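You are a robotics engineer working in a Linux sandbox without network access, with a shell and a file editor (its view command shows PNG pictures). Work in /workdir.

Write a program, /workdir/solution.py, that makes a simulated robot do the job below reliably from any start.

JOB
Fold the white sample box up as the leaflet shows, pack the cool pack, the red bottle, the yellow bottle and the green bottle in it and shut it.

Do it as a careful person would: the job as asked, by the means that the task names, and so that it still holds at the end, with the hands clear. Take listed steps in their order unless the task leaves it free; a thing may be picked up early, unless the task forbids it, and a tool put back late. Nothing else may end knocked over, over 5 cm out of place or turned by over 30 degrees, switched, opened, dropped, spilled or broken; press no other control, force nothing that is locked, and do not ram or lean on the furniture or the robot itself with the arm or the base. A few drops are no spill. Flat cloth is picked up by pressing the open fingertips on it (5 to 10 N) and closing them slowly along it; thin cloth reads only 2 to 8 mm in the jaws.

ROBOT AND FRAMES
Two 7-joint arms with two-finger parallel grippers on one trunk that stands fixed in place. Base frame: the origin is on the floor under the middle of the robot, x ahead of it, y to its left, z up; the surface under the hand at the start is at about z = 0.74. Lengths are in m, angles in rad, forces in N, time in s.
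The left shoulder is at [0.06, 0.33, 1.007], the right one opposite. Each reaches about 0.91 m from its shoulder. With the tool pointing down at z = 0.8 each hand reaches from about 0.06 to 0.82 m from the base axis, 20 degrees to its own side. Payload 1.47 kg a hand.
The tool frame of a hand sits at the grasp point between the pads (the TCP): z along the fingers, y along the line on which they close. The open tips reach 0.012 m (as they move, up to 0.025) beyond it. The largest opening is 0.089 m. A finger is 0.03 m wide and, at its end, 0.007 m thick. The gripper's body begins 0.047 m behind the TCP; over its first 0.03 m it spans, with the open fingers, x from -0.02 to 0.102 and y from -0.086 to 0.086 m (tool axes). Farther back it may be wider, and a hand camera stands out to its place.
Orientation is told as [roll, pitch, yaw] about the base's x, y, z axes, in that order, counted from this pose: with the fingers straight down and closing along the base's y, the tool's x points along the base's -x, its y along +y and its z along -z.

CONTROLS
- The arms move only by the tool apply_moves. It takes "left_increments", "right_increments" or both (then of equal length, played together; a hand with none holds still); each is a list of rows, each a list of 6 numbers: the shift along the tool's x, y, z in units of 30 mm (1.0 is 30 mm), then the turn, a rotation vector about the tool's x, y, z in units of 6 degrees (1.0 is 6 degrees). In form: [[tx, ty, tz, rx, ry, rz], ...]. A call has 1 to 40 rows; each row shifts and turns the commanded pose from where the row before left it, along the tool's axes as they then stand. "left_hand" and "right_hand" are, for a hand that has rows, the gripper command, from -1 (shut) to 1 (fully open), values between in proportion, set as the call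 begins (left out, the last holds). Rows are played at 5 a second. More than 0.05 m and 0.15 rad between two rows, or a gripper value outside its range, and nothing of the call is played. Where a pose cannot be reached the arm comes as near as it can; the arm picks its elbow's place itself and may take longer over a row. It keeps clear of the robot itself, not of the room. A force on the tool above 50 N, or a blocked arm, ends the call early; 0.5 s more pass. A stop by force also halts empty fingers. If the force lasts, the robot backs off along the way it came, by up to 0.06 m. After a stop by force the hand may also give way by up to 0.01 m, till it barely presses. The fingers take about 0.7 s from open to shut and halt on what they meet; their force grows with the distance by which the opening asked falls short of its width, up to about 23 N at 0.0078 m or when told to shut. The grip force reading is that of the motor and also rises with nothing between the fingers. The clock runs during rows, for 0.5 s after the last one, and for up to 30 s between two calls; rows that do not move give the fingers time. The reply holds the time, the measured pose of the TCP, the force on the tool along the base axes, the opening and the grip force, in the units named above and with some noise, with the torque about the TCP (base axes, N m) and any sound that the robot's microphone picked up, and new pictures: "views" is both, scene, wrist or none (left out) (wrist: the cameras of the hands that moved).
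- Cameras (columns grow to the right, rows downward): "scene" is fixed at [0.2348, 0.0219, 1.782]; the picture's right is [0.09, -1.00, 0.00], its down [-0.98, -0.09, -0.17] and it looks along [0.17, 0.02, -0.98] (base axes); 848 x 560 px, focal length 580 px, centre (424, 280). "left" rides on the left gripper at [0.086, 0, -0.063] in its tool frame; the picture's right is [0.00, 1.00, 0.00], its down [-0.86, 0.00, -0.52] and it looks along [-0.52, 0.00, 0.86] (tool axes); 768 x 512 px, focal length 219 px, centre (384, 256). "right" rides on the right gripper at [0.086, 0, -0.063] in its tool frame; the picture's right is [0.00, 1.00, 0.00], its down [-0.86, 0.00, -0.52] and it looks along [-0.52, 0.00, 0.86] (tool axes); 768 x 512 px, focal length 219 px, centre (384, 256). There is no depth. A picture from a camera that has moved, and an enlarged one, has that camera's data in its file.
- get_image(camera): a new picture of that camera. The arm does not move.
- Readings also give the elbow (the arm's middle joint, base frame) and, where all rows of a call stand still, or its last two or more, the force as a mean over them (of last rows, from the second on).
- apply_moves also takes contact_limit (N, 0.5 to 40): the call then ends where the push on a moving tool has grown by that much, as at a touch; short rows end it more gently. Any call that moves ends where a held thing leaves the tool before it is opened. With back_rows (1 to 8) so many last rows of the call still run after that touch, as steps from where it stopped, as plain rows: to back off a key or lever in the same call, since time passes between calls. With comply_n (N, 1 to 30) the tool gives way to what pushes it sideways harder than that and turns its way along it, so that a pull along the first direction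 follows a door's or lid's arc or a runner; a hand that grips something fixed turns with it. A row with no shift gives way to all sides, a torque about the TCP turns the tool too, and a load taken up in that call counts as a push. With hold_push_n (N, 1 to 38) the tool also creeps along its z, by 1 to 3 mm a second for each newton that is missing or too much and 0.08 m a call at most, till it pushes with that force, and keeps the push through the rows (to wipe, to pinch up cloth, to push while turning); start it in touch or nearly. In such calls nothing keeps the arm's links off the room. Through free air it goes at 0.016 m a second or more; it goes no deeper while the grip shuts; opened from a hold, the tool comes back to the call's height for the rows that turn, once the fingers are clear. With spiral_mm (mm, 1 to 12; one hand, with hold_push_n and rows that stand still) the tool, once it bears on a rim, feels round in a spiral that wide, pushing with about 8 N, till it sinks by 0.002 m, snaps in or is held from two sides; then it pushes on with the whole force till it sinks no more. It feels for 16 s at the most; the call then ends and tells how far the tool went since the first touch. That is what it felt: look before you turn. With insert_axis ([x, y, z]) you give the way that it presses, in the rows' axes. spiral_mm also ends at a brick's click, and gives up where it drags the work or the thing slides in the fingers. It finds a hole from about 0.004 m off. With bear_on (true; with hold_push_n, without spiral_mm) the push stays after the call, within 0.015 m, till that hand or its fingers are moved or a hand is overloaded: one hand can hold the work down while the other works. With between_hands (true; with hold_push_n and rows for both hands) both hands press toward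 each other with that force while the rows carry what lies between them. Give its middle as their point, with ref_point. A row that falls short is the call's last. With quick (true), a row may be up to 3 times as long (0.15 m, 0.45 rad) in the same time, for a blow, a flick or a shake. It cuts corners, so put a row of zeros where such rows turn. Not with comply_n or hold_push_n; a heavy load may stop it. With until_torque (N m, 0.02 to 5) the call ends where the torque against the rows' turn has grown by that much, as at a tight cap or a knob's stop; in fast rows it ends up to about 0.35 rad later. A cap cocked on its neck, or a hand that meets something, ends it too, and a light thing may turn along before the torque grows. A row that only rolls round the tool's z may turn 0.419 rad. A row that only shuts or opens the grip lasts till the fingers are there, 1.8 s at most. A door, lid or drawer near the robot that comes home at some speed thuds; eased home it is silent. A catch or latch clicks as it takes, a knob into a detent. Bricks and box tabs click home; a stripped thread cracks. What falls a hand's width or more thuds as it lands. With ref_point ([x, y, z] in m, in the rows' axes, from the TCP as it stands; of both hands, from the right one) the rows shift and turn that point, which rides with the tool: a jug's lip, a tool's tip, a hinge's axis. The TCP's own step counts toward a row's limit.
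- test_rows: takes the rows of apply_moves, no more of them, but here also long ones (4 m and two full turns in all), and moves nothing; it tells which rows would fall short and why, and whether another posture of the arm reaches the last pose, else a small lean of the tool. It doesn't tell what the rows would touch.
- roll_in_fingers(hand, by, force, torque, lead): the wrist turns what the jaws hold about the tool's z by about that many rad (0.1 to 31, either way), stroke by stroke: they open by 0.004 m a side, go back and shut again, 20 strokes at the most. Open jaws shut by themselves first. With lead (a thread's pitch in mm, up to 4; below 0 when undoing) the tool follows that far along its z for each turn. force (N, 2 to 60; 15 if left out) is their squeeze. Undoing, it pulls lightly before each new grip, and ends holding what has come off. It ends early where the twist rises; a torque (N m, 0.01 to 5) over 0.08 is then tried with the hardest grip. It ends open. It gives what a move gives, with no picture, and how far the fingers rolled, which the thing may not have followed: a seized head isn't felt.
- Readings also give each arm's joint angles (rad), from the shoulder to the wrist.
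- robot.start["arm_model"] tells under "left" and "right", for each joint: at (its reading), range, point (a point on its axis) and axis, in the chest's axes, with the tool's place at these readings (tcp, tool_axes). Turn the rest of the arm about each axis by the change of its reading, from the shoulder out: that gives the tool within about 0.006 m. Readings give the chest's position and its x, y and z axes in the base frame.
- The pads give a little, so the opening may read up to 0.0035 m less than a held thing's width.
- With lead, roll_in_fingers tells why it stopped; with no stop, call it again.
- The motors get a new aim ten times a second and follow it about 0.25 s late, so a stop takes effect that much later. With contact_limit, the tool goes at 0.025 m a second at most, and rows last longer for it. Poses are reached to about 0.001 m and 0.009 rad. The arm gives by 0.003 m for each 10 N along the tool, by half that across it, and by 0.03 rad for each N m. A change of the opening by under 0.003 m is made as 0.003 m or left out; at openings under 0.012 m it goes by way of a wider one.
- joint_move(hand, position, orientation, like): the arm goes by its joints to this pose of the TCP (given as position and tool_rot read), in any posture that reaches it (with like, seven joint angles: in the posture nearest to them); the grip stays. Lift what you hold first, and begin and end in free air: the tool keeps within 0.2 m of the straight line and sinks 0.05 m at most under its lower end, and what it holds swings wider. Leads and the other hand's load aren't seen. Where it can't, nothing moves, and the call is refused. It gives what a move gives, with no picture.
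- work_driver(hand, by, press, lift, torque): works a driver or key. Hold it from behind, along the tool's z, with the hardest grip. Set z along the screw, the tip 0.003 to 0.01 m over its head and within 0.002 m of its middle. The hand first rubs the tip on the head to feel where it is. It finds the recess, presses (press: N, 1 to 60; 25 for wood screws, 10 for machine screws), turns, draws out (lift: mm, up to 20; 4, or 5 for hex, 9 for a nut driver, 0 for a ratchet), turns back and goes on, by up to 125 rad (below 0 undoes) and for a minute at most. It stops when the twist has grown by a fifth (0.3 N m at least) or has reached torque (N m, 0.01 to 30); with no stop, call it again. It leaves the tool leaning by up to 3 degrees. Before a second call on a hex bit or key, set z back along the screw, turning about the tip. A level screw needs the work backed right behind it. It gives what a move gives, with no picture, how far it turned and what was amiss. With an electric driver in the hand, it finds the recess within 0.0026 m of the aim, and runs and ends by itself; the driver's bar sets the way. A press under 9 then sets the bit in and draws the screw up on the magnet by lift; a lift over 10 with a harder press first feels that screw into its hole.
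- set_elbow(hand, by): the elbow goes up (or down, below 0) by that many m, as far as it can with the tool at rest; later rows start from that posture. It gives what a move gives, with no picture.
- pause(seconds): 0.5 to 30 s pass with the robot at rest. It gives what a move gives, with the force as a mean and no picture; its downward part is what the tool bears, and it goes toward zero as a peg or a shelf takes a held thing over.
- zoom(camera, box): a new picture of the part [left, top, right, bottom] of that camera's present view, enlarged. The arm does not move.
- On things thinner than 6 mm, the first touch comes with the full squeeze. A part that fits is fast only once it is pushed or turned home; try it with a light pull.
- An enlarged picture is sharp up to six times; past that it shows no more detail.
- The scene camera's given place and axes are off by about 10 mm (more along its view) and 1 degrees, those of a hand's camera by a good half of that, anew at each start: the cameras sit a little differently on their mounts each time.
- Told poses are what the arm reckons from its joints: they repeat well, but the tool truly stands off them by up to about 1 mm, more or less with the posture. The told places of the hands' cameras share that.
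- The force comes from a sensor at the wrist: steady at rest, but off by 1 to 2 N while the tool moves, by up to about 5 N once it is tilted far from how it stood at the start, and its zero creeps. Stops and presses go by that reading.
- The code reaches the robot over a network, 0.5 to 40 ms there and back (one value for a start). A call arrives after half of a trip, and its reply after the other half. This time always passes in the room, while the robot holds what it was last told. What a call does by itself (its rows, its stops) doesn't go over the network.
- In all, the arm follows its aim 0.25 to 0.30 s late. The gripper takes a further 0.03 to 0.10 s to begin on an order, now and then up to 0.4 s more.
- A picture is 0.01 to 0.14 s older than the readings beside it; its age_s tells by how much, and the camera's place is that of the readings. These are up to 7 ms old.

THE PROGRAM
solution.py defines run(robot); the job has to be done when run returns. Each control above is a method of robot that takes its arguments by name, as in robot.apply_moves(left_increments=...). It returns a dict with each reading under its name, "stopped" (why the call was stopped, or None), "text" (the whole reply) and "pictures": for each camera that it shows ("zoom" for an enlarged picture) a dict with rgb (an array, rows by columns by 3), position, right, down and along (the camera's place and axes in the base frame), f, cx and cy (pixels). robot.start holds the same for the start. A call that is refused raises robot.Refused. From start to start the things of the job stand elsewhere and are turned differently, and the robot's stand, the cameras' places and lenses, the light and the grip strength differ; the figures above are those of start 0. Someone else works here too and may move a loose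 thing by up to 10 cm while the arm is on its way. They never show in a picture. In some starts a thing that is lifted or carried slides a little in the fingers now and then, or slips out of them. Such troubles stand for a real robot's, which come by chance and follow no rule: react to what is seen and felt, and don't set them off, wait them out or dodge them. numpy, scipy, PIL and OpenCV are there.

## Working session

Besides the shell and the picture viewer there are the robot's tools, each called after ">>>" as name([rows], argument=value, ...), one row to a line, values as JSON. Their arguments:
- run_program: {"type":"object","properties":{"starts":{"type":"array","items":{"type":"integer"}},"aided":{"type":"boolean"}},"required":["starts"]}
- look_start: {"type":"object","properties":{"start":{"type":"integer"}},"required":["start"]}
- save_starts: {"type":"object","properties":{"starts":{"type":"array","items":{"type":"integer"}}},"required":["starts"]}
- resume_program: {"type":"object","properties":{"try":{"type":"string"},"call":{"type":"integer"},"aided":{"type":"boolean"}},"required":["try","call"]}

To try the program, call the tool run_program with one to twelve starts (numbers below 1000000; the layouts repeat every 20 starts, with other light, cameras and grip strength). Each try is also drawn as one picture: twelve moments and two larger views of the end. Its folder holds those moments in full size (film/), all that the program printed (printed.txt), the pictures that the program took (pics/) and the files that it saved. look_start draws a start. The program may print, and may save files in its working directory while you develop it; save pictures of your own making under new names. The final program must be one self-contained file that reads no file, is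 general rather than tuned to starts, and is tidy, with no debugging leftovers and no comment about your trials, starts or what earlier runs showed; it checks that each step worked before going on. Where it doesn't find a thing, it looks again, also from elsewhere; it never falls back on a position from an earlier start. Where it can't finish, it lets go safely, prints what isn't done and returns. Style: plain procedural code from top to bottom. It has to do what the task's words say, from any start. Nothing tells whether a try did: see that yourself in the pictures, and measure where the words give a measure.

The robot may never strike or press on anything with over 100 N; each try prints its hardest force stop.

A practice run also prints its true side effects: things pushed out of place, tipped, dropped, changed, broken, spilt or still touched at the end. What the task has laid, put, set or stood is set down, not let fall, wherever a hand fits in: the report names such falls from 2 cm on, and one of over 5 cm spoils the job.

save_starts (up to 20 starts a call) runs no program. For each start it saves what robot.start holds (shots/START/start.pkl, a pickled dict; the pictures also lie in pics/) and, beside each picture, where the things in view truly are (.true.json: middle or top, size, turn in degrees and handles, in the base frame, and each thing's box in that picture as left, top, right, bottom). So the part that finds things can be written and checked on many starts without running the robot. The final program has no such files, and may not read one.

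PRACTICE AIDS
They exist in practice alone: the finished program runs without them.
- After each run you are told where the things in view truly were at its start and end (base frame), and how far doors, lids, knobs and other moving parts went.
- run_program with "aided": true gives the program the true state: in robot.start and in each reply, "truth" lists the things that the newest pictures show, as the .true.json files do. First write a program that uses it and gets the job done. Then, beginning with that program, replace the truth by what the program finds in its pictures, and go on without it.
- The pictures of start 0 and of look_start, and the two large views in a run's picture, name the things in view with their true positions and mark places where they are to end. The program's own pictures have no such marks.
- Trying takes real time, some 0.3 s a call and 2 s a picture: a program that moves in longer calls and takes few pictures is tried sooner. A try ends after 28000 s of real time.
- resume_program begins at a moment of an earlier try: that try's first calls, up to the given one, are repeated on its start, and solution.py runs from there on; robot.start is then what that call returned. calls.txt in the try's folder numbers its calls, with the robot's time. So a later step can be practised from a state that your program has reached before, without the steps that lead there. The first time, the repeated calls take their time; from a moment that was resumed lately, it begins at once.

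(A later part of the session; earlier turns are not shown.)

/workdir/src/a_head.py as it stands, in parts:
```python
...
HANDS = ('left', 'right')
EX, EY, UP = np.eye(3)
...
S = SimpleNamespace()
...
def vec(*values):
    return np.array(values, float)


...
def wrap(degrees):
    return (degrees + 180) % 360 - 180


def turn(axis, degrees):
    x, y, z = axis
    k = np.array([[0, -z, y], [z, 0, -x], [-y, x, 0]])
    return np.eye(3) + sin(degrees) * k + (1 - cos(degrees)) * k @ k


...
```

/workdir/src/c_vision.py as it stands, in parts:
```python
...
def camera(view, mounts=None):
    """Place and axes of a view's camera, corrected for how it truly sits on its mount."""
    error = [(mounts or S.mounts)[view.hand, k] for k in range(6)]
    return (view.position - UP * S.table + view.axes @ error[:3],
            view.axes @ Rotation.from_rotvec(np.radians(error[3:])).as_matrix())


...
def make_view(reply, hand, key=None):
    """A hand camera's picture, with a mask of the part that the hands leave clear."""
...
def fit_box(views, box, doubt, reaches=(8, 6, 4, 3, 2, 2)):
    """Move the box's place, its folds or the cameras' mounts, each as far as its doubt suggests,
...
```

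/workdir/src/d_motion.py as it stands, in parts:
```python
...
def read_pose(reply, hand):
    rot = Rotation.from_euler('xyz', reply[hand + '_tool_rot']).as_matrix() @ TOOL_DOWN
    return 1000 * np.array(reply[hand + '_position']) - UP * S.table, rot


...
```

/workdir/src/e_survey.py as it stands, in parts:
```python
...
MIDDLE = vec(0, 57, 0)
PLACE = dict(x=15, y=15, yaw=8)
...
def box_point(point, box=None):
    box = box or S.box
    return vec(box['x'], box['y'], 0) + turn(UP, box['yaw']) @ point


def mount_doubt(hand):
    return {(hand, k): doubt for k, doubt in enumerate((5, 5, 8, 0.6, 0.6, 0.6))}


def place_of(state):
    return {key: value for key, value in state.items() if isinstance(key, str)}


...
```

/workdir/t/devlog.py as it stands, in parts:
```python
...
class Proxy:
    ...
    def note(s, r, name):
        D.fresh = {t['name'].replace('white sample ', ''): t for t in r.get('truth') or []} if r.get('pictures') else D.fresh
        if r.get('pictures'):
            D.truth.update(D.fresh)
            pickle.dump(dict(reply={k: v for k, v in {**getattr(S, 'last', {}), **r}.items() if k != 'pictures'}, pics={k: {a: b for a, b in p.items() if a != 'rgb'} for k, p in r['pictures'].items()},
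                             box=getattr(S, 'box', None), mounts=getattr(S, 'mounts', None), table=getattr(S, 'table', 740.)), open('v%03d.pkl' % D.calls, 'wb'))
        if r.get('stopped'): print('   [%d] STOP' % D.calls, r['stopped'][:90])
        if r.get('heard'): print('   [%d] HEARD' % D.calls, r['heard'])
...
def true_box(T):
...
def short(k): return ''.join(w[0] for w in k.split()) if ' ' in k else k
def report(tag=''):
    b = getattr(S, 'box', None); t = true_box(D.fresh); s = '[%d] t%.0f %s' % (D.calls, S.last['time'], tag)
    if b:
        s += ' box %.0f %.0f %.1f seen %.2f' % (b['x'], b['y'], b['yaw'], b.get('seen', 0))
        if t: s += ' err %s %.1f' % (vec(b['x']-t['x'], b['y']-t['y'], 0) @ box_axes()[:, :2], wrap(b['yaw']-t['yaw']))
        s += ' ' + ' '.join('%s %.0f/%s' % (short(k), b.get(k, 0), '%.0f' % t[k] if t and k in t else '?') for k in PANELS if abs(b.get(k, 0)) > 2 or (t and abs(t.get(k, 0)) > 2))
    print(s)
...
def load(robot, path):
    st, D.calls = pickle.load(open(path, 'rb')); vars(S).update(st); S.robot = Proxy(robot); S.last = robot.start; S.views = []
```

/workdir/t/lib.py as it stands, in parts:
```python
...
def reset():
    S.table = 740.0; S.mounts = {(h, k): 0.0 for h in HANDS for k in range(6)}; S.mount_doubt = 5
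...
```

>>> run_program(starts=[7], aided=true)

```text
start 7: the program ran to its end; ended at 47 s after 21 calls; force stops 0; side effects: none; picture: runs/044_start7/film.png
truly, at the start (base frame, m): white sample box middle [0.482, 0.34, 0.741], turned -24.0 degrees; cool pack middle [0.41, -0.183, 0.758], turned -127.0 degrees; white sample box inside top [0.483, 0.342, 0.743], turned -24.0 degrees; red bottle middle [0.43, -0.056, 0.763], turned -127.0 degrees; yellow bottle middle [0.478, -0.092, 0.763], turned -127.0 degrees; green bottle middle [0.526, -0.128, 0.763], turned -127.0 degrees; white sample board middle [0.446, -0.135, 0.744], turned -127.0 degrees; white sample box wall top middle [0.436, 0.235, 0.741], turned to -0.0 degrees (shut 90.0, open 0.0); white sample box inner wall middle [0.426, 0.212, 0.741], turned to 0.0 degrees (shut 90.0, open 0.0); white sample box front wall middle [0.446, 0.257, 0.741], turned to -0.0 degrees (shut 90.0, open 0.0); white sample box left front ear middle [0.337, 0.303, 0.741], turned to -0.0 degrees (shut 90.0, open 0.0); white sample box left side middle [0.374, 0.388, 0.741], turned to 0.0 degrees (shut 90.0, open 0.0); white sample box right front ear middle [0.553, 0.208, 0.741], turned to -0.0 degrees (shut 90.0, open 0.0); white sample box right side middle [0.59, 0.292, 0.741], turned to 0.0 degrees (shut 90.0, open 0.0); white sample box back wall middle [0.519, 0.423, 0.741], turned to -0.0 degrees (shut 90.0, open 0.0); white sample box left back ear middle [0.411, 0.471, 0.741], turned to 0.0 degrees (shut 90.0, open 0.0)
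truly, at the end (base frame, m): white sample box middle [0.482, 0.34, 0.741], turned -24.0 degrees; cool pack middle [0.41, -0.183, 0.758], turned -127.0 degrees; white sample box inside top [0.483, 0.342, 0.743], turned -24.0 degrees; red bottle middle [0.43, -0.056, 0.763], turned -127.0 degrees; yellow bottle middle [0.478, -0.092, 0.763], turned -127.0 degrees; green bottle middle [0.526, -0.128, 0.763], turned -127.0 degrees; white sample box left side middle [0.374, 0.388, 0.741], turned to 0.0 degrees (shut 90.0, open 0.0); white sample box left back ear middle [0.411, 0.471, 0.741], turned to 0.0 degrees (shut 90.0, open 0.0); white sample box left front ear middle [0.337, 0.303, 0.741], turned to -0.0 degrees (shut 90.0, open 0.0); white sample board middle [0.446, -0.135, 0.744], turned -127.0 degrees; white sample box back wall middle [0.519, 0.423, 0.741], turned to -0.0 degrees (shut 90.0, open 0.0); white sample box left lid wing middle [0.456, 0.548, 0.741], turned to 0.0 degrees (shut 90.0, open 0.0); white sample box front wall middle [0.446, 0.257, 0.741], turned to -0.0 degrees (shut 90.0, open 0.0); white sample box wall top middle [0.436, 0.235, 0.741], turned to -0.0 degrees (shut 90.0, open 0.0); white sample box inner wall middle [0.426, 0.212, 0.741], turned to 0.0 degrees (shut 90.0, open 0.0); white sample box lid middle [0.554, 0.502, 0.741], turned to 0.0 degrees (shut 90.0, open 0.0)
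truly, parts that move: white sample box wall top turns from 90 (shut) to 0 (open) degrees: -0 at the start, -0 to -0 on the way, -0 at the end; white sample box inner wall turns from 90 (shut) to 0 (open) degrees: 0 at the start, 0 to 0 on the way, 0 at the end; white sample box front wall turns from 90 (shut) to 0 (open) degrees: -0 at the start, -0 to -0 on the way, -0 at the end; white sample box left front ear turns from 90 (shut) to 0 (open) degrees: -0 at the start, -0 to -0 on the way, -0 at the end; white sample box left side turns from 90 (shut) to 0 (open) degrees: 0 at the start, 0 to 0 on the way, 0 at the end; white sample box right front ear turns from 90 (shut) to 0 (open) degrees: -0 at the start, -0 to -0 on the way, -0 at the end; white sample box right side turns from 90 (shut) to 0 (open) degrees: 0 at the start, 0 to 0 on the way, 0 at the end; white sample box back wall turns from 90 (shut) to 0 (open) degrees: -0 at the start, -0 to -0 on the way, -0 at the end
[4] t9 found box 481 334 -23.5 seen 1.00 err [ 1.6 -5.6] 0.4 
[11] t22 left box 482 340 -23.9 seen 0.96 err [-0.5 -0.2] -0.1 
[np.float64(-5.48), np.float64(0.82), np.float64(1.59), np.float64(-0.36), np.float64(-0.39), np.float64(0.28)]
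[19] t40 right box 483 340 -23.9 seen 0.97 err [ 1.2 -0.2] -0.0 
[np.float64(3.62), np.float64(-1.1), np.float64(14.3), np.float64(-0.1), np.float64(-0.09), np.float64(0.15)]
```

>>> run_program(starts=[4,18,12,11,14,0], aided=true)

```text
start 4: the program ran to its end; ended at 46 s after 21 calls; force stops 0; side effects: none; picture: runs/045_start4/film.png
truly, at the start (base frame, m): white sample box middle [0.468, 0.206, 0.741], turned 98.0 degrees; cool pack middle [0.482, -0.045, 0.758], turned 44.0 degrees; white sample box inside top [0.467, 0.205, 0.743], turned 98.0 degrees; red bottle middle [0.441, -0.166, 0.763], turned 44.0 degrees; yellow bottle middle [0.4, -0.123, 0.763], turned 44.0 degrees; green bottle middle [0.358, -0.08, 0.763], turned 44.0 degrees; white sample board middle [0.438, -0.086, 0.744], turned 44.0 degrees; white sample box back wall middle [0.378, 0.194, 0.741], turned to -0.0 degrees (shut 90.0, open 0.0); white sample box left back ear middle [0.395, 0.077, 0.741], turned to 0.0 degrees (shut 90.0, open 0.0); white sample box right back ear middle [0.364, 0.311, 0.741], turned to 0.0 degrees (shut 90.0, open 0.0); white sample box lid middle [0.294, 0.183, 0.741], turned to 0.0 degrees (shut 90.0, open 0.0); white sample box left side middle [0.484, 0.088, 0.741], turned to 0.0 degrees (shut 90.0, open 0.0); white sample box right side middle [0.453, 0.323, 0.741], turned to 0.0 degrees (shut 90.0, open 0.0); white sample box front wall middle [0.558, 0.218, 0.741], turned to -0.0 degrees (shut 90.0, open 0.0); white sample box wall top middle [0.583, 0.221, 0.741], turned to -0.0 degrees (shut 90.0, open 0.0); white sample box left lid wing middle [0.305, 0.075, 0.741], turned to 0.0 degrees (shut 90.0, open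 0.0)
truly, at the end (base frame, m): white sample box middle [0.468, 0.206, 0.741], turned 98.0 degrees; cool pack middle [0.482, -0.045, 0.758], turned 44.0 degrees; white sample box inside top [0.467, 0.205, 0.743], turned 98.0 degrees; red bottle middle [0.441, -0.166, 0.763], turned 44.0 degrees; yellow bottle middle [0.4, -0.123, 0.763], turned 44.0 degrees; green bottle middle [0.358, -0.08, 0.763], turned 44.0 degrees; white sample box right back ear middle [0.364, 0.311, 0.741], turned to 0.0 degrees (shut 90.0, open 0.0); white sample board middle [0.438, -0.086, 0.744], turned 44.0 degrees; white sample box right side middle [0.453, 0.323, 0.741], turned to 0.0 degrees (shut 90.0, open 0.0); white sample box right lid wing middle [0.277, 0.289, 0.741], turned to 0.0 degrees (shut 90.0, open 0.0); white sample box right front ear middle [0.545, 0.335, 0.741], turned to -0.0 degrees (shut 90.0, open 0.0); white sample box back wall middle [0.378, 0.194, 0.741], turned to -0.0 degrees (shut 90.0, open 0.0); white sample box left back ear middle [0.395, 0.077, 0.741], turned to 0.0 degrees (shut 90.0, open 0.0); white sample box left side middle [0.484, 0.088, 0.741], turned to 0.0 degrees (shut 90.0, open 0.0); white sample box lid middle [0.294, 0.183, 0.741], turned to 0.0 degrees (shut 90.0, open 0.0); white sample box left front ear middle [0.576, 0.101, 0.741], turned to -0.0 degrees (shut 90.0, open 0.0)
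truly, parts that move: white sample box back wall turns from 90 (shut) to 0 (open) degrees: -0 at the start, -0 to -0 on the way, -0 at the end; white sample box left back ear turns from 90 (shut) to 0 (open) degrees: 0 at the start, 0 to 0 on the way, 0 at the end; white sample box right back ear turns from 90 (shut) to 0 (open) degrees: 0 at the start, 0 to 0 on the way, 0 at the end; white sample box lid turns from 90 (shut) to 0 (open) degrees: 0 at the start, 0 to 0 on the way, 0 at the end; white sample box left side turns from 90 (shut) to 0 (open) degrees: 0 at the start, 0 to 0 on the way, 0 at the end; white sample box right side turns from 90 (shut) to 0 (open) degrees: 0 at the start, 0 to 0 on the way, 0 at the end; white sample box front wall turns from 90 (shut) to 0 (open) degrees: -0 at the start, -0 to -0 on the way, -0 at the end; white sample box wall top turns from 90 (shut) to 0 (open) degrees: -0 at the start, -0 to -0 on the way, -0 at the end
[4] t9 found box 464 206 97.4 seen 0.84 err [1.1 4.6] -0.2 
[11] t23 left box 468 206 97.7 seen 0.84 err [0.6 0.2] 0.1 
[np.float64(-2.08), np.float64(-1.63), np.float64(-8.18), np.float64(0.82), np.float64(0.23), np.float64(-0.23)]
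[19] t40 right box 468 205 97.6 seen 0.75 err [-0.8  0. ] -0.0 
[np.float64(-3.61), np.float64(3.87), np.float64(0.26), np.float64(-0.25), np.float64(-0.03), np.float64(-0.01)]

start 18: the program ran to its end; ended at 48 s after 21 calls; force stops 0; side effects: none; picture: runs/045_start18/film.png
truly, at the start (base frame, m): white sample box middle [0.363, 0.334, 0.741], turned -66.0 degrees; cool pack middle [0.506, -0.062, 0.758], turned -34.0 degrees; white sample box inside top [0.365, 0.335, 0.743], turned -66.0 degrees; red bottle middle [0.379, -0.049, 0.763], turned -34.0 degrees; yellow bottle middle [0.412, 0.001, 0.763], turned -34.0 degrees; green bottle middle [0.446, 0.051, 0.763], turned -34.0 degrees; white sample board middle [0.457, -0.029, 0.744], turned -34.0 degrees; white sample box left back ear middle [0.398, 0.478, 0.741], turned to 0.0 degrees (shut 90.0, open 0.0); white sample box left lid wing middle [0.484, 0.505, 0.741], turned to 0.0 degrees (shut 90.0, open 0.0); white sample box back wall middle [0.446, 0.371, 0.741], turned to -0.0 degrees (shut 90.0, open 0.0); white sample box lid middle [0.525, 0.405, 0.741], turned to 0.0 degrees (shut 90.0, open 0.0); white sample box left side middle [0.316, 0.443, 0.741], turned to 0.0 degrees (shut 90.0, open 0.0); white sample box right front ear middle [0.325, 0.189, 0.741], turned to -0.0 degrees (shut 90.0, open 0.0); white sample box right side middle [0.41, 0.226, 0.741], turned to 0.0 degrees (shut 90.0, open 0.0); box leaflet middle [0.78, 0.051, 0.873], turned -103.0 degrees; white sample box lid flap middle [0.599, 0.437, 0.741], turned to 0.0 degrees (shut 90.0, open 0.0)
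truly, at the end (base frame, m): white sample box middle [0.363, 0.334, 0.741], turned -66.0 degrees; cool pack middle [0.506, -0.062, 0.758], turned -34.0 degrees; white sample box inside top [0.365, 0.335, 0.743], turned -66.0 degrees; red bottle middle [0.379, -0.049, 0.763], turned -34.0 degrees; yellow bottle middle [0.412, 0.001, 0.763], turned -34.0 degrees; green bottle middle [0.446, 0.051, 0.763], turned -34.0 degrees; white sample box left side middle [0.316, 0.443, 0.741], turned to 0.0 degrees (shut 90.0, open 0.0); white sample box left back ear middle [0.398, 0.478, 0.741], turned to 0.0 degrees (shut 90.0, open 0.0); white sample box back wall middle [0.446, 0.371, 0.741], turned to -0.0 degrees (shut 90.0, open 0.0); white sample box left front ear middle [0.231, 0.405, 0.741], turned to -0.0 degrees (shut 90.0, open 0.0); white sample board middle [0.457, -0.029, 0.744], turned -34.0 degrees; white sample box front wall middle [0.28, 0.298, 0.741], turned to -0.0 degrees (shut 90.0, open 0.0); white sample box left lid wing middle [0.484, 0.505, 0.741], turned to 0.0 degrees (shut 90.0, open 0.0); white sample box wall top middle [0.257, 0.288, 0.741], turned to -0.0 degrees (shut 90.0, open 0.0); white sample box lid middle [0.525, 0.405, 0.741], turned to 0.0 degrees (shut 90.0, open 0.0); white sample box inner wall middle [0.235, 0.278, 0.741], turned to 0.0 degrees (shut 90.0, open 0.0)
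truly, parts that move: white sample box left back ear turns from 90 (shut) to 0 (open) degrees: 0 at the start, 0 to 0 on the way, 0 at the end; white sample box left lid wing turns from 90 (shut) to 0 (open) degrees: 0 at the start, 0 to 0 on the way, 0 at the end; white sample box back wall turns from 90 (shut) to 0 (open) degrees: -0 at the start, -0 to -0 on the way, -0 at the end; white sample box lid turns from 90 (shut) to 0 (open) degrees: 0 at the start, 0 to 0 on the way, 0 at the end; white sample box left side turns from 90 (shut) to 0 (open) degrees: 0 at the start, 0 to 0 on the way, 0 at the end; white sample box right front ear turns from 90 (shut) to 0 (open) degrees: -0 at the start, -0 to -0 on the way, -0 at the end; white sample box right side turns from 90 (shut) to 0 (open) degrees: 0 at the start, 0 to 0 on the way, 0 at the end; white sample box lid flap turns from 90 (shut) to 0 (open) degrees: 0 at the start, 0 to 0 on the way, 0 at the end
[4] t9 found box 364 334 -66.3 seen 0.99 err [0.5 0.9] -0.1 
[11] t23 left box 361 334 -66.5 seen 0.90 err [-0.2 -1.8] -0.3 
[np.float64(-0.19), np.float64(2.79), np.float64(-3.84), np.float64(-0.24), np.float64(0.05), np.float64(0.18)]
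[19] t41 right box 363 333 -67.0 seen 0.95 err [ 1.2 -0.1] -0.8 
[np.float64(-7.05), np.float64(-1.24), np.float64(0.68), np.float64(-0.48), np.float64(-0.24), np.float64(0.1)]

start 12: the program ran to its end; ended at 46 s after 21 calls; force stops 0; side effects: none; picture: runs/045_start12/film.png
truly, at the start (base frame, m): white sample box middle [0.602, 0.259, 0.741], turned -110.0 degrees; cool pack middle [0.492, -0.124, 0.758], turned -77.0 degrees; white sample box inside top [0.604, 0.258, 0.743], turned -110.0 degrees; red bottle middle [0.408, -0.026, 0.763], turned -77.0 degrees; yellow bottle middle [0.467, -0.013, 0.763], turned -77.0 degrees; green bottle middle [0.525, 0.0, 0.763], turned -77.0 degrees; white sample board middle [0.479, -0.065, 0.744], turned -77.0 degrees; white sample box right front ear middle [0.474, 0.18, 0.741], turned to -0.0 degrees (shut 90.0, open 0.0); white sample box inner wall middle [0.471, 0.307, 0.741], turned to 0.0 degrees (shut 90.0, open 0.0); white sample box wall top middle [0.494, 0.299, 0.741], turned to -0.0 degrees (shut 90.0, open 0.0); white sample box front wall middle [0.517, 0.29, 0.741], turned to -0.0 degrees (shut 90.0, open 0.0); white sample box right side middle [0.561, 0.148, 0.741], turned to 0.0 degrees (shut 90.0, open 0.0); white sample box left front ear middle [0.556, 0.402, 0.741], turned to -0.0 degrees (shut 90.0, open 0.0); white sample box right back ear middle [0.646, 0.117, 0.741], turned to 0.0 degrees (shut 90.0, open 0.0); white sample box left side middle [0.643, 0.37, 0.741], turned to 0.0 degrees (shut 90.0, open 0.0); white sample box back wall middle [0.687, 0.228, 0.741], turned to -0.0 degrees (shut 90.0, open 0.0)
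truly, at the end (base frame, m): white sample box middle [0.602, 0.259, 0.741], turned -110.0 degrees; cool pack middle [0.492, -0.124, 0.758], turned -77.0 degrees; white sample box inside top [0.604, 0.258, 0.743], turned -110.0 degrees; red bottle middle [0.408, -0.026, 0.763], turned -77.0 degrees; yellow bottle middle [0.467, -0.013, 0.763], turned -77.0 degrees; green bottle middle [0.525, 0.0, 0.763], turned -77.0 degrees; white sample board middle [0.479, -0.065, 0.744], turned -77.0 degrees; white sample box inner wall middle [0.471, 0.307, 0.741], turned to 0.0 degrees (shut 90.0, open 0.0); white sample box wall top middle [0.494, 0.299, 0.741], turned to -0.0 degrees (shut 90.0, open 0.0); white sample box left front ear middle [0.556, 0.402, 0.741], turned to -0.0 degrees (shut 90.0, open 0.0); white sample box front wall middle [0.517, 0.29, 0.741], turned to -0.0 degrees (shut 90.0, open 0.0); white sample box right front ear middle [0.474, 0.18, 0.741], turned to -0.0 degrees (shut 90.0, open 0.0); white sample box left side middle [0.643, 0.37, 0.741], turned to 0.0 degrees (shut 90.0, open 0.0); white sample box right side middle [0.561, 0.148, 0.741], turned to 0.0 degrees (shut 90.0, open 0.0); white sample box right back ear middle [0.646, 0.117, 0.741], turned to 0.0 degrees (shut 90.0, open 0.0); white sample box right lid wing middle [0.733, 0.096, 0.741], turned to 0.0 degrees (shut 90.0, open 0.0)
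truly, parts that move: white sample box right front ear turns from 90 (shut) to 0 (open) degrees: -0 at the start, -0 to -0 on the way, -0 at the end; white sample box inner wall turns from 90 (shut) to 0 (open) degrees: 0 at the start, 0 to 0 on the way, 0 at the end; white sample box wall top turns from 90 (shut) to 0 (open) degrees: -0 at the start, -0 to -0 on the way, -0 at the end; white sample box front wall turns from 90 (shut) to 0 (open) degrees: -0 at the start, -0 to -0 on the way, -0 at the end; white sample box right side turns from 90 (shut) to 0 (open) degrees: 0 at the start, 0 to 0 on the way, 0 at the end; white sample box left front ear turns from 90 (shut) to 0 (open) degrees: -0 at the start, -0 to -0 on the way, -0 at the end; white sample box right back ear turns from 90 (shut) to 0 (open) degrees: 0 at the start, 0 to 0 on the way, 0 at the end; white sample box left side turns from 90 (shut) to 0 (open) degrees: 0 at the start, 0 to 0 on the way, 0 at the end
[4] t9 found box 599 259 -109.9 seen 0.96 err [ 1.1 -3.4] 0.4 
[11] t23 left box 602 260 -110.0 seen 0.92 err [-0.6 -0.3] 0.2 
[np.float64(-3.77), np.float64(-1.25), np.float64(-9.71), np.float64(0.2), np.float64(-0.0), np.float64(0.1)]
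[19] t40 right box 599 259 -109.3 seen 0.91 err [ 0.4 -2.8] 0.7 
[np.float64(-2.34), np.float64(-1.8), np.float64(3.23), np.float64(-0.3), np.float64(0.01), np.float64(-0.46)]

start 11: the program crashed; ended at 16 s after 7 calls; force stops 0; side effects: none; picture: runs/045_start11/film.png
truly, at the start (base frame, m): white sample box middle [0.457, 0.276, 0.741], turned 39.0 degrees; cool pack middle [0.375, 0.003, 0.758], turned 177.0 degrees; white sample box inside top [0.456, 0.278, 0.743], turned 39.0 degrees; red bottle middle [0.491, 0.058, 0.763], turned 177.0 degrees; yellow bottle middle [0.488, -0.002, 0.763], turned 177.0 degrees; green bottle middle [0.485, -0.062, 0.763], turned 177.0 degrees; white sample box right back ear middle [0.491, 0.421, 0.741], turned to 0.0 degrees (shut 90.0, open 0.0); white sample box right lid wing middle [0.427, 0.483, 0.741], turned to 0.0 degrees (shut 90.0, open 0.0); white sample box right side middle [0.548, 0.351, 0.741], turned to 0.0 degrees (shut 90.0, open 0.0); white sample box back wall middle [0.4, 0.347, 0.741], turned to -0.0 degrees (shut 90.0, open 0.0); white sample box lid middle [0.345, 0.413, 0.741], turned to -0.0 degrees (shut 90.0, open 0.0); white sample box right front ear middle [0.607, 0.28, 0.741], turned to -0.0 degrees (shut 90.0, open 0.0); white sample box lid flap middle [0.294, 0.475, 0.741], turned to 0.0 degrees (shut 90.0, open 0.0); white sample box front wall middle [0.515, 0.206, 0.741], turned to -0.0 degrees (shut 90.0, open 0.0); white sample board middle [0.435, 0.0, 0.744], turned 177.0 degrees; white sample box left back ear middle [0.309, 0.271, 0.741], turned to 0.0 degrees (shut 90.0, open 0.0)
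truly, at the end (base frame, m): white sample box middle [0.457, 0.276, 0.741], turned 39.0 degrees; cool pack middle [0.375, 0.003, 0.758], turned 177.0 degrees; white sample box inside top [0.456, 0.278, 0.743], turned 39.0 degrees; red bottle middle [0.491, 0.058, 0.763], turned 177.0 degrees; yellow bottle middle [0.488, -0.002, 0.763], turned 177.0 degrees; green bottle middle [0.485, -0.062, 0.763], turned 177.0 degrees; white sample box back wall middle [0.4, 0.347, 0.741], turned to -0.0 degrees (shut 90.0, open 0.0); white sample box lid middle [0.345, 0.413, 0.741], turned to -0.0 degrees (shut 90.0, open 0.0); white sample box right back ear middle [0.491, 0.421, 0.741], turned to 0.0 degrees (shut 90.0, open 0.0); white sample box left back ear middle [0.309, 0.271, 0.741], turned to 0.0 degrees (shut 90.0, open 0.0); white sample box right side middle [0.548, 0.351, 0.741], turned to 0.0 degrees (shut 90.0, open 0.0); white sample box left side middle [0.366, 0.201, 0.741], turned to 0.0 degrees (shut 90.0, open 0.0); white sample box front wall middle [0.515, 0.206, 0.741], turned to -0.0 degrees (shut 90.0, open 0.0); white sample box right lid wing middle [0.427, 0.483, 0.741], turned to 0.0 degrees (shut 90.0, open 0.0); white sample box left lid wing middle [0.26, 0.346, 0.741], turned to 0.0 degrees (shut 90.0, open 0.0); white sample box wall top middle [0.531, 0.187, 0.741], turned to -0.0 degrees (shut 90.0, open 0.0)
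truly, parts that move: white sample box right back ear turns from 90 (shut) to 0 (open) degrees: 0 at the start, 0 to 0 on the way, 0 at the end; white sample box right lid wing turns from 90 (shut) to 0 (open) degrees: 0 at the start, 0 to 0 on the way, 0 at the end; white sample box right side turns from 90 (shut) to 0 (open) degrees: 0 at the start, 0 to 0 on the way, 0 at the end; white sample box back wall turns from 90 (shut) to 0 (open) degrees: -0 at the start, -0 to -0 on the way, -0 at the end; white sample box lid turns from 90 (shut) to 0 (open) degrees: -0 at the start, -0 to -0 on the way, -0 at the end; white sample box right front ear turns from 90 (shut) to 0 (open) degrees: -0 at the start, -0 to -0 on the way, -0 at the end; white sample box lid flap turns from 90 (shut) to 0 (open) degrees: 0 at the start, 0 to 0 on the way, 0 at the end; white sample box front wall turns from 90 (shut) to 0 (open) degrees: -0 at the start, -0 to -0 on the way, -0 at the end
[4] t9 found box 451 279 39.5 seen 0.97 err [-3.3  6.2] 0.1 
Traceback (most recent call last):
  File "solution.py", line 694, in run
    calibrate('left'); report('left'); print([round(S.mounts['left', k], 2) for k in range(6)])
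    ~~~~~~~~~^^^^^^^^
  File "solution.py", line 620, in calibrate
    travel({hand: lookout(hand, spot, height, roll)}, 150)
                  ~~~~~~~^^^^^^^^^^^^^^^^^^^^^^^^^^
  File "solution.py", line 573, in lookout
    raise Trouble(f'the {hand} arm cannot look there')
<run_path>.Trouble: the left arm cannot look there

start 14: the program ran to its end; ended at 46 s after 21 calls; force stops 0; side effects: none; picture: runs/045_start14/film.png
truly, at the start (base frame, m): white sample box middle [0.476, 0.152, 0.741], turned 84.0 degrees; cool pack middle [0.425, -0.122, 0.758], turned 6.0 degrees; white sample box inside top [0.474, 0.153, 0.743], turned 84.0 degrees; red bottle middle [0.318, -0.194, 0.763], turned 6.0 degrees; yellow bottle middle [0.312, -0.134, 0.763], turned 6.0 degrees; green bottle middle [0.305, -0.074, 0.763], turned 6.0 degrees; white sample box right side middle [0.489, 0.27, 0.741], turned to 0.0 degrees (shut 90.0, open 0.0); white sample box right back ear middle [0.4, 0.28, 0.741], turned to 0.0 degrees (shut 90.0, open 0.0); white sample box back wall middle [0.386, 0.163, 0.741], turned to -0.0 degrees (shut 90.0, open 0.0); white sample board middle [0.365, -0.128, 0.744], turned 6.0 degrees; white sample box right front ear middle [0.582, 0.259, 0.741], turned to -0.0 degrees (shut 90.0, open 0.0); white sample box front wall middle [0.566, 0.142, 0.741], turned to -0.0 degrees (shut 90.0, open 0.0); white sample box right lid wing middle [0.31, 0.28, 0.741], turned to 0.0 degrees (shut 90.0, open 0.0); white sample box lid middle [0.301, 0.172, 0.741], turned to 0.0 degrees (shut 90.0, open 0.0); white sample box wall top middle [0.591, 0.139, 0.741], turned to -0.0 degrees (shut 90.0, open 0.0); white sample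 box inner wall middle [0.615, 0.137, 0.741], turned to 0.0 degrees (shut 90.0, open 0.0)
truly, at the end (base frame, m): white sample box middle [0.476, 0.152, 0.741], turned 84.0 degrees; cool pack middle [0.425, -0.122, 0.758], turned 6.0 degrees; white sample box inside top [0.474, 0.153, 0.743], turned 84.0 degrees; red bottle middle [0.318, -0.194, 0.763], turned 6.0 degrees; yellow bottle middle [0.312, -0.134, 0.763], turned 6.0 degrees; green bottle middle [0.305, -0.074, 0.763], turned 6.0 degrees; white sample box right back ear middle [0.4, 0.28, 0.741], turned to 0.0 degrees (shut 90.0, open 0.0); white sample box right lid wing middle [0.31, 0.28, 0.741], turned to 0.0 degrees (shut 90.0, open 0.0); white sample board middle [0.365, -0.128, 0.744], turned 6.0 degrees; white sample box left side middle [0.463, 0.035, 0.741], turned to 0.0 degrees (shut 90.0, open 0.0); white sample box right side middle [0.489, 0.27, 0.741], turned to 0.0 degrees (shut 90.0, open 0.0); white sample box left front ear middle [0.555, 0.025, 0.741], turned to -0.0 degrees (shut 90.0, open 0.0); white sample box left back ear middle [0.373, 0.045, 0.741], turned to 0.0 degrees (shut 90.0, open 0.0); white sample box lid middle [0.301, 0.172, 0.741], turned to 0.0 degrees (shut 90.0, open 0.0); white sample box back wall middle [0.386, 0.163, 0.741], turned to -0.0 degrees (shut 90.0, open 0.0); white sample box lid flap middle [0.22, 0.181, 0.741], turned to 0.0 degrees (shut 90.0, open 0.0)
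truly, parts that move: white sample box right side turns from 90 (shut) to 0 (open) degrees: 0 at the start, 0 to 0 on the way, 0 at the end; white sample box right back ear turns from 90 (shut) to 0 (open) degrees: 0 at the start, 0 to 0 on the way, 0 at the end; white sample box back wall turns from 90 (shut) to 0 (open) degrees: -0 at the start, -0 to -0 on the way, -0 at the end; white sample box right front ear turns from 90 (shut) to 0 (open) degrees: -0 at the start, -0 to -0 on the way, -0 at the end; white sample box front wall turns from 90 (shut) to 0 (open) degrees: -0 at the start, -0 to -0 on the way, -0 at the end; white sample box right lid wing turns from 90 (shut) to 0 (open) degrees: 0 at the start, 0 to 0 on the way, 0 at the end; white sample box lid turns from 90 (shut) to 0 (open) degrees: 0 at the start, 0 to 0 on the way, 0 at the end; white sample box wall top turns from 90 (shut) to 0 (open) degrees: -0 at the start, -0 to -0 on the way, -0 at the end
[4] t9 found box 470 154 82.8 seen 1.00 err [0.9 6.7] -1.2 
[11] t23 left box 475 152 83.2 seen 0.99 err [0.1 0.8] -0.5 
[np.float64(0.64), np.float64(-5.79), np.float64(1.93), np.float64(0.24), np.float64(-0.15), np.float64(-0.4)]
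[19] t39 right box 475 152 84.1 seen 0.95 err [-0.5  1. ] 0.4 
[np.float64(-1.31), np.float64(0.04), np.float64(4.58), np.float64(-0.27), np.float64(0.3), np.float64(-0.08)]

start 0: the program crashed; ended at 15 s after 7 calls; force stops 0; side effects: none; picture: runs/045_start0/film.png
truly, at the start (base frame, m): white sample box middle [0.364, 0.216, 0.741], turned -48.0 degrees; cool pack middle [0.483, -0.037, 0.758], turned 62.0 degrees; white sample box inside top [0.365, 0.217, 0.743], turned -48.0 degrees; red bottle middle [0.482, -0.166, 0.763], turned 62.0 degrees; yellow bottle middle [0.429, -0.137, 0.763], turned 62.0 degrees; green bottle middle [0.376, -0.109, 0.763], turned 62.0 degrees; white sample board middle [0.454, -0.09, 0.744], turned 62.0 degrees; white sample box back wall middle [0.431, 0.277, 0.741], turned to -0.0 degrees (shut 90.0, open 0.0); white sample box right front ear middle [0.375, 0.066, 0.741], turned to -0.0 degrees (shut 90.0, open 0.0); white sample box left side middle [0.285, 0.303, 0.741], turned to 0.0 degrees (shut 90.0, open 0.0); white sample box right side middle [0.444, 0.128, 0.741], turned to 0.0 degrees (shut 90.0, open 0.0); white sample box left back ear middle [0.352, 0.363, 0.741], turned to 0.0 degrees (shut 90.0, open 0.0); white sample box right back ear middle [0.51, 0.189, 0.741], turned to 0.0 degrees (shut 90.0, open 0.0); white sample box front wall middle [0.297, 0.155, 0.741], turned to -0.0 degrees (shut 90.0, open 0.0); white sample box lid middle [0.495, 0.334, 0.741], turned to 0.0 degrees (shut 90.0, open 0.0); white sample box wall top middle [0.278, 0.138, 0.741], turned to -0.0 degrees (shut 90.0, open 0.0)
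truly, at the end (base frame, m): white sample box middle [0.364, 0.216, 0.741], turned -48.0 degrees; cool pack middle [0.483, -0.037, 0.758], turned 62.0 degrees; white sample box inside top [0.365, 0.217, 0.743], turned -48.0 degrees; red bottle middle [0.482, -0.166, 0.763], turned 62.0 degrees; yellow bottle middle [0.429, -0.137, 0.763], turned 62.0 degrees; green bottle middle [0.376, -0.109, 0.763], turned 62.0 degrees; white sample box back wall middle [0.431, 0.277, 0.741], turned to -0.0 degrees (shut 90.0, open 0.0); white sample box lid middle [0.495, 0.334, 0.741], turned to 0.0 degrees (shut 90.0, open 0.0); white sample box left back ear middle [0.352, 0.363, 0.741], turned to 0.0 degrees (shut 90.0, open 0.0); white sample box right back ear middle [0.51, 0.189, 0.741], turned to 0.0 degrees (shut 90.0, open 0.0); white sample box left side middle [0.285, 0.303, 0.741], turned to 0.0 degrees (shut 90.0, open 0.0); white sample box right side middle [0.444, 0.128, 0.741], turned to 0.0 degrees (shut 90.0, open 0.0); white sample box front wall middle [0.297, 0.155, 0.741], turned to -0.0 degrees (shut 90.0, open 0.0); white sample box left lid wing middle [0.424, 0.416, 0.741], turned to 0.0 degrees (shut 90.0, open 0.0); white sample box right lid wing middle [0.569, 0.256, 0.741], turned to 0.0 degrees (shut 90.0, open 0.0); white sample box wall top middle [0.278, 0.138, 0.741], turned to -0.0 degrees (shut 90.0, open 0.0)
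truly, parts that move: white sample box back wall turns from 90 (shut) to 0 (open) degrees: -0 at the start, -0 to -0 on the way, -0 at the end; white sample box right front ear turns from 90 (shut) to 0 (open) degrees: -0 at the start, -0 to -0 on the way, -0 at the end; white sample box left side turns from 90 (shut) to 0 (open) degrees: 0 at the start, 0 to 0 on the way, 0 at the end; white sample box right side turns from 90 (shut) to 0 (open) degrees: 0 at the start, 0 to 0 on the way, 0 at the end; white sample box left back ear turns from 90 (shut) to 0 (open) degrees: 0 at the start, 0 to 0 on the way, 0 at the end; white sample box right back ear turns from 90 (shut) to 0 (open) degrees: 0 at the start, 0 to 0 on the way, 0 at the end; white sample box front wall turns from 90 (shut) to 0 (open) degrees: -0 at the start, -0 to -0 on the way, -0 at the end; white sample box lid turns from 90 (shut) to 0 (open) degrees: 0 at the start, 0 to 0 on the way, 0 at the end
[4] t9 found box 360 218 -47.6 seen 0.92 err [-4.3 -1.8] 0.2 
Traceback (most recent call last):
  File "solution.py", line 694, in run
    calibrate('left'); report('left'); print([round(S.mounts['left', k], 2) for k in range(6)])
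    ~~~~~~~~~^^^^^^^^
  File "solution.py", line 620, in calibrate
    travel({hand: lookout(hand, spot, height, roll)}, 150)
                  ~~~~~~~^^^^^^^^^^^^^^^^^^^^^^^^^^
  File "solution.py", line 573, in lookout
    raise Trouble(f'the {hand} arm cannot look there')
<run_path>.Trouble: the left arm cannot look there
```

```bash
ls /workdir/runs/044_start7 /workdir/runs/044_start7/pics | tr '\n' ' '
```

```text
/workdir/runs/044_start7: calls.txt film film.png pics printed.txt solution.py v000.pkl v004.pkl v005.pkl v007.pkl v009.pkl v011.pkl v013.pkl v015.pkl v017.pkl v019.pkl v021.pkl  /workdir/runs/044_start7/pics: 000_left.json 000_left.png 000_right.json 000_right.png 000_scene.json 000_scene.png 005_left.json 005_left.png 006_right.json 006_right.png 009_left.json 009_left.png 011_left.json 011_left.png 014_left.json 014_left.png 017_left.json 017_left.png 019_right.json 019_right.png 022_right.json 022_right.png 024_right.json 024_right.png 027_right.json 027_right.png 
```

```bash
cd /workdir; cat >> t/lib.py <<'E'
_d = open('/workdir/t/devlog.py').read()
exec(_d[_d.index("TN = {"):_d.index("def report")])
def rec(run, n):
    """view(s) saved at call n of a run"""
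    d = pickle.load(open(f'{run}/v{n:03d}.pkl', 'rb')); out = {}
    if run not in rec.idx: rec.idx[run] = {(tuple(np.round(j['position'], 4)), round(j['age_s'], 3), round(j['f'])): f for f in glob.glob(run+'/pics/*.json') if 'true' not in f for j in [json.load(open(f))]}
    for k, p in d['pics'].items():
        if k == 'scene': continue
        f = rec.idx[run].get((tuple(np.round(p['position'], 4)), round(p['age_s'], 3), round(p['f'])))
        if f is None: f = min(rec.idx[run].items(), key=lambda kv: np.linalg.norm(np.array(kv[0][0])-p['position'])+abs(kv[0][1]-p['age_s'])*1e-2+abs(kv[0][2]-p['f']))[1]
        p['rgb'] = np.array(Image.open(f[:-4]+'png').convert('RGB'))
        v = make_view({**d['reply'], 'pictures': {k: p}}, k); v.d = d; v.n = n; v.file = f[:-4]+'png'
        v.T = {t['name'].replace('white sample ', ''): t for t in d['reply'].get('truth') or []}; v.true = true_box(v.T); out[k] = v
    return list(out.values())
rec.idx = {}
def recs(run): return [v for f in sorted(glob.glob(run+'/v*.pkl')) for v in rec(run, int(f.split('/v')[-1][:-4]))]
def err(b, t): return np.r_[vec(b['x']-t['x'], b['y']-t['y'], 0) @ turn(UP, t['yaw'])[:, :2], wrap(b['yaw']-t['yaw'])]
E
cat > t/t3.py <<'E'
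exec(open('/workdir/t/lib.py').read())
for run in ['runs/044_start7']+[f'runs/045_start{n}' for n in (4, 18, 12, 14)]:
    reset(); V = recs(run); ts = [v.true for v in V if v.true]; t = {k: np.mean([q[k] for q in ts]) for k in ('x', 'y', 'yaw')}
    f = fit_box(V, t, {**PLACE, **mount_doubt('left'), **mount_doubt('right')}, (14, 12, 10, 8, 6, 4, 3, 2, 2))
    print(run, err(f, t), '%.2f' % f['seen'], np.array([f[h, k] for h in HANDS for k in range(6)]))
    S.mounts = {k: f[k] for k in S.mounts}
    for v in V:
        g = fit_box([v], place_of(f), PLACE, (4, 3, 2, 2)); p, R = read_pose(v.d['reply'], v.hand)
        print('    ', v.hand[0], camera(v)[0].round(), err(g, t), '%.2f' % g['seen'], int(sum(g['evidence'].values())), (v.position-UP*740-p) @ R)
E
python3 t/t3.py
```

```text
runs/044_start7 [-0.47 -0.21 -0.05] 0.86 [-5.29  0.99  1.65 -0.32 -0.42  0.29  2.07 -1.37 14.67 -0.18  0.08 -0.11]
     r [ 363. -135.  375.] [-0.63 -3.45  0.28] 0.94 259 [ 85.3   -0.37 -64.2 ]
     l [305. 243. 381.] [-0.85 -0.   -0.07] 1.00 279 [ 86.6  -0.3 -62. ]
     l [390. 254. 328.] [-0.59 -0.33 -0.08] 1.00 280 [ 85.86   0.66 -62.23]
     r [ 419. -262.  286.] [-0.47 -0.21 -0.05] 0.00 0 [ 87.07   0.57 -63.89]
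     l [517. 328. 288.] [-0.44 -0.33 -0.04] 0.91 231 [ 86.1    0.23 -62.12]
     l [503. 391. 227.] [-0.48 -0.19 -0.14] 1.00 232 [ 85.71   0.36 -62.1 ]
     l [491. 443. 288.] [-0.37 -0.14 -0.02] 0.98 264 [ 85.66  -0.5  -62.16]
     l [418. 434. 298.] [-0.74 -0.02 -0.11] 0.93 220 [ 85.51   0.3  -62.22]
     r [452. 218. 276.] [0.22 0.06 0.24] 0.96 274 [ 87.72  -0.03 -63.26]
     r [492. 367. 216.] [ 0.   -0.58  0.13] 0.88 173 [ 86.61   1.13 -64.16]
     r [376. 268. 276.] [ 0.77 -0.69  0.31] 0.99 280 [ 85.2  -0.1 -64.5]
     r [520. -85. 316.] [-0.7  -4.14  0.26] 0.93 130 [ 87.01   1.07 -63.78]
runs/045_start4 [ 0.17  0.19 -0.19] 0.70 [-2.03 -1.45 -8.21  0.84  0.18  0.03 -4.28  2.54 -0.62 -0.25  0.04  0.15]
     r [ 356. -147.  371.] [-0.52  1.41 -0.15] 0.77 264 [ 86.2  -0.7 -63.9]
     l [326. 197. 384.] [ 0.55 -0.04 -0.13] 0.89 260 [ 86.7   -0.11 -62.  ]
     l [422. 199. 336.] [ 0.2  -0.   -0.21] 0.84 222 [ 85.67   0.14 -62.04]
     r [ 417. -257.  302.] [-1.61 -0.97 -0.11] 0.84 196 [ 86.23   0.93 -63.93]
     l [386. 138. 297.] [ 0.25 -0.04 -0.19] 0.81 208 [ 86.36   0.24 -61.98]
     l [410. 200. 237.] [ 0.16  0.55 -0.24] 0.87 186 [ 85.29   0.6  -62.49]
     l [427. 260. 296.] [ 0.29  0.12 -0.17] 0.78 199 [ 85.73  -0.4  -62.02]
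     l [423. 433. 307.] [ 0.41  0.19 -0.16] 0.85 254 [ 85.66   0.14 -62.18]
     r [463. 170. 292.] [-1.86 -1.47 -0.16] 0.72 174 [ 87.21   0.41 -63.71]
     r [406. 199. 232.] [ 0.07 -0.32 -0.23] 0.74 156 [ 85.96   0.55 -64.39]
     r [362. 226. 292.] [ 0.02  1.15 -0.12] 0.71 190 [ 85.87  -0.32 -63.86]
     r [516. -78. 332.] [ 0.02 -0.47 -0.24] 0.70 254 [ 86.05   0.8  -63.87]
runs/045_start18 [ 0.33 -1.62  0.02] 0.85 [ 0.06  2.07 -3.95 -0.35  0.09 -0.08 -9.12  0.27 -0.33 -0.28  0.12 -0.6 ]
     r [376. -34. 317.] [ 0.9  -1.37 -0.18] 0.92 268 [ 86.   -1.1 -63.9]
     l [343. 454. 397.] [ 0.36 -1.93  0.06] 0.96 273 [ 86.76  -0.1  -61.81]
     l [429. 453. 333.] [ 0.48 -1.6   0.03] 0.99 257 [ 85.26  -0.2  -62.16]
     r [ 419. -252.  302.] [ 0.65 -3.55  0.04] 1.00 102 [ 86.54   1.26 -63.91]
     l [421. 298. 293.] [-0.01 -1.9  -0.08] 0.92 238 [ 85.76   0.44 -61.84]
     l [415. 357. 233.] [ 0.1  -1.92 -0.05] 0.94 189 [ 85.33   0.33 -62.13]
     l [412. 416. 293.] [ 0.1  -1.36  0.02] 0.87 231 [ 85.71  -0.41 -61.85]
     l [419. 429. 303.] [ 0.18 -1.52  0.01] 0.99 256 [ 85.41   0.04 -62.05]
     r [418. 251. 292.] [0.62 0.29 0.03] 0.92 255 [ 87.1    0.43 -64.06]
     r [405. 360. 231.] [ 0.52 -0.73 -0.07] 0.71 154 [ 85.9    0.72 -64.33]
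     r [317. 283. 291.] [ 0.19  0.4  -0.12] 0.76 205 [ 85.69  -0.58 -64.08]
     r [515. -72. 331.] [ 0.44 -2.62  0.21] 0.96 215 [ 86.5    0.81 -64.16]
runs/045_start12 [-0.14 -0.75 -0.33] 0.80 [-2.88 -0.44 -9.22  0.33 -0.18  0.64  0.25 -2.17  2.65 -0.32 -0.46  0.63]
     r [365. -95. 363.] [ 0.33 -1.02 -0.37] 0.76 201 [ 87.2  -0.5 -64. ]
     l [316. 217. 373.] [-0.18 -1.36 -0.35] 0.99 299 [ 86.07   0.56 -62.17]
     l [411. 221. 338.] [ 0.31 -1.15 -0.31] 0.96 132 [ 85.82  -0.4  -62.07]
     r [ 421. -260.  298.] [-0.56 -0.1  -0.33] 0.60 36 [ 85.3    0.18 -63.87]
     l [573. 195. 298.] [-0.49 -0.57 -0.36] 0.85 234 [ 85.45   0.13 -62.13]
     l [656. 243. 237.] [-0.27 -0.29 -0.34] 0.91 191 [ 85.79  -0.49 -62.01]
     l [584. 306. 298.] [-0.22 -0.48 -0.38] 0.96 270 [ 86.11  -0.38 -61.84]
     l [422. 434. 307.] [-0.26 -2.15 -0.29] 0.92 166 [ 85.81  -0.47 -61.89]
     r [582.  99. 288.] [ 0.4   0.87 -0.55] 0.91 235 [ 86.49   1.06 -64.02]
     r [638. 223. 227.] [-0.07 -1.1  -0.31] 0.97 207 [ 85.89  -0.3  -64.2 ]
     r [512. 172. 288.] [-0.2  -0.56 -0.35] 0.94 256 [ 86.8   -1.02 -63.84]
     r [520. -80. 328.] [ 1.44 -0.58 -0.43] 0.82 145 [ 85.69   0.09 -64.36]
runs/045_start14 [ 0.34  0.88 -0.3 ] 0.77 [ 0.54 -6.03  1.83  0.19 -0.08 -0.58 -3.57 -0.86  3.8  -0.33  0.31  0.52]
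     r [ 338. -190.  358.] [-2.89  1.01 -0.28] 0.63 217 [ 86.4   -0.73 -64.3 ]
     l [358. 222. 352.] [ 0.54  0.92 -0.28] 1.00 254 [ 86.7   -0.13 -61.8 ]
     l [454. 221. 326.] [ 0.37  0.27 -0.32] 0.93 243 [ 85.28  -0.03 -62.2 ]
     r [ 419. -258.  297.] [-1.04  0.48 -0.17] 0.99 238 [ 85.93   0.75 -64.22]
     l [383. 103. 286.] [ 0.41  0.88 -0.3 ] 1.00 261 [ 85.94   0.64 -61.72]
     l [417. 159. 225.] [ 0.27  0.94 -0.36] 1.00 203 [ 85.35  -0.07 -62.06]
     l [441. 221. 285.] [ 0.2   0.59 -0.34] 0.98 255 [ 85.91  -0.44 -62.  ]
     l [423. 431. 295.] [ 0.75  0.89 -0.3 ] 0.91 332 [ 85.17  -0.23 -62.12]
     r [469. 126. 288.] [ 0.15 -0.91 -0.24] 0.93 226 [ 86.79   0.78 -64.36]
     r [416. 160. 227.] [ 0.15  2.   -0.31] 0.89 194 [ 85.61   0.55 -64.42]
     r [368. 190. 287.] [-2.21  2.78 -0.21] 0.87 230 [ 86.3   -1.02 -64.23]
     r [518. -78. 327.] [ 0.77  0.88 -0.15] 0.95 299 [ 85.73   0.48 -64.42]
```

```bash
cd /workdir; cat > t/t4.py <<'E'
exec(open('/workdir/t/lib.py').read())
for run in ['runs/044_start7']+[f'runs/045_start{n}' for n in (4, 18, 12, 14)]:
    reset(); V = recs(run); ts = [v.true for v in V if v.true]; t = {k: np.mean([q[k] for q in ts]) for k in ('x', 'y', 'yaw')}
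    for v in V:
        p, R = read_pose(v.d['reply'], v.hand); v.told = v.position.copy(); v.e = v.position-UP*740-p-R @ vec(86, 0, -63)
    for h in HANDS: E = np.array([v.e for v in V if v.hand == h]); print(h, E.mean(0), E.std(0), end='  ')
    print()
    for k in (-1, 0, 1):
        for v in V: v.position = v.told + k*v.e
        reset(); f = fit_box(V, t, {**PLACE, **mount_doubt('left'), **mount_doubt('right')}, (14, 12, 10, 8, 6, 4, 3, 2, 2))
        S.mounts = {k: f[k] for k in S.mounts}
        E = np.array([err(fit_box([v], place_of(f), PLACE, (4, 3, 2, 2)), t) for v in V if np.hypot(*(camera(v)[0]-box_point(MIDDLE, t))[:2]) < 220])
        print('   ', k, err(f, t), '%.3f' % f['seen'], E.std(0))
E
python3 t/t4.py
```

```text
left [-0.25 -0.37 -0.89] [0.22 0.15 0.07]  right [ 1.03 -0.54  1.1 ] [0.22 0.17 0.19]  
    -1 [-0.35  0.22 -0.08] 0.911 [0.13 0.35 0.06]
    0 [-0.47 -0.21 -0.05] 0.856 [0.47 0.24 0.16]
    1 [-0.68 -0.72 -0.05] 0.785 [0.82 0.34 0.25]
left [-0.41 -0.18 -0.91] [0.26 0.19 0.12]  right [ 0.18 -0.74  0.97] [0.23 0.15 0.17]  
    -1 [ 0.2  -0.38 -0.18] 0.764 [0.28 0.27 0.04]
    0 [ 0.17  0.19 -0.19] 0.696 [0.7  0.7  0.04]
    1 [ 0.09  0.81 -0.24] 0.708 [1.37 0.53 0.17]
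left [-0.47 -0.11 -1.11] [0.15 0.13 0.08]  right [ 0.37 -0.86  1.12] [0.19 0.21 0.17]  
    -1 [ 0.11 -1.07 -0.19] 0.936 [0.17 0.34 0.05]
    0 [ 0.33 -1.62  0.02] 0.854 [0.21 0.87 0.06]
    1 [ 0.06 -2.21  0.01] 0.794 [0.75 1.73 0.06]
left [-0.02  0.44 -1.  ] [0.17 0.08 0.09]  right [-0.81 -0.42  1.02] [0.27 0.24 0.18]  
    -1 [-0.06 -0.29 -0.26] 0.840 [0.14 0.54 0.07]
    0 [-0.14 -0.75 -0.33] 0.804 [0.27 0.6  0.08]
    1 [-0.2  -0.94 -0.38] 0.770 [0.42 0.79 0.16]
left [-0.51  0.12 -1.09] [0.16 0.14 0.1 ]  right [-0.29 -0.82  1.3 ] [0.17 0.08 0.11]  
    -1 [ 0.09  0.32 -0.33] 0.872 [0.28 0.37 0.03]
    0 [ 0.34  0.88 -0.3 ] 0.772 [0.84 1.03 0.05]
    1 [ 0.44  1.54 -0.29] 0.746 [1.52 1.81 0.09]
```

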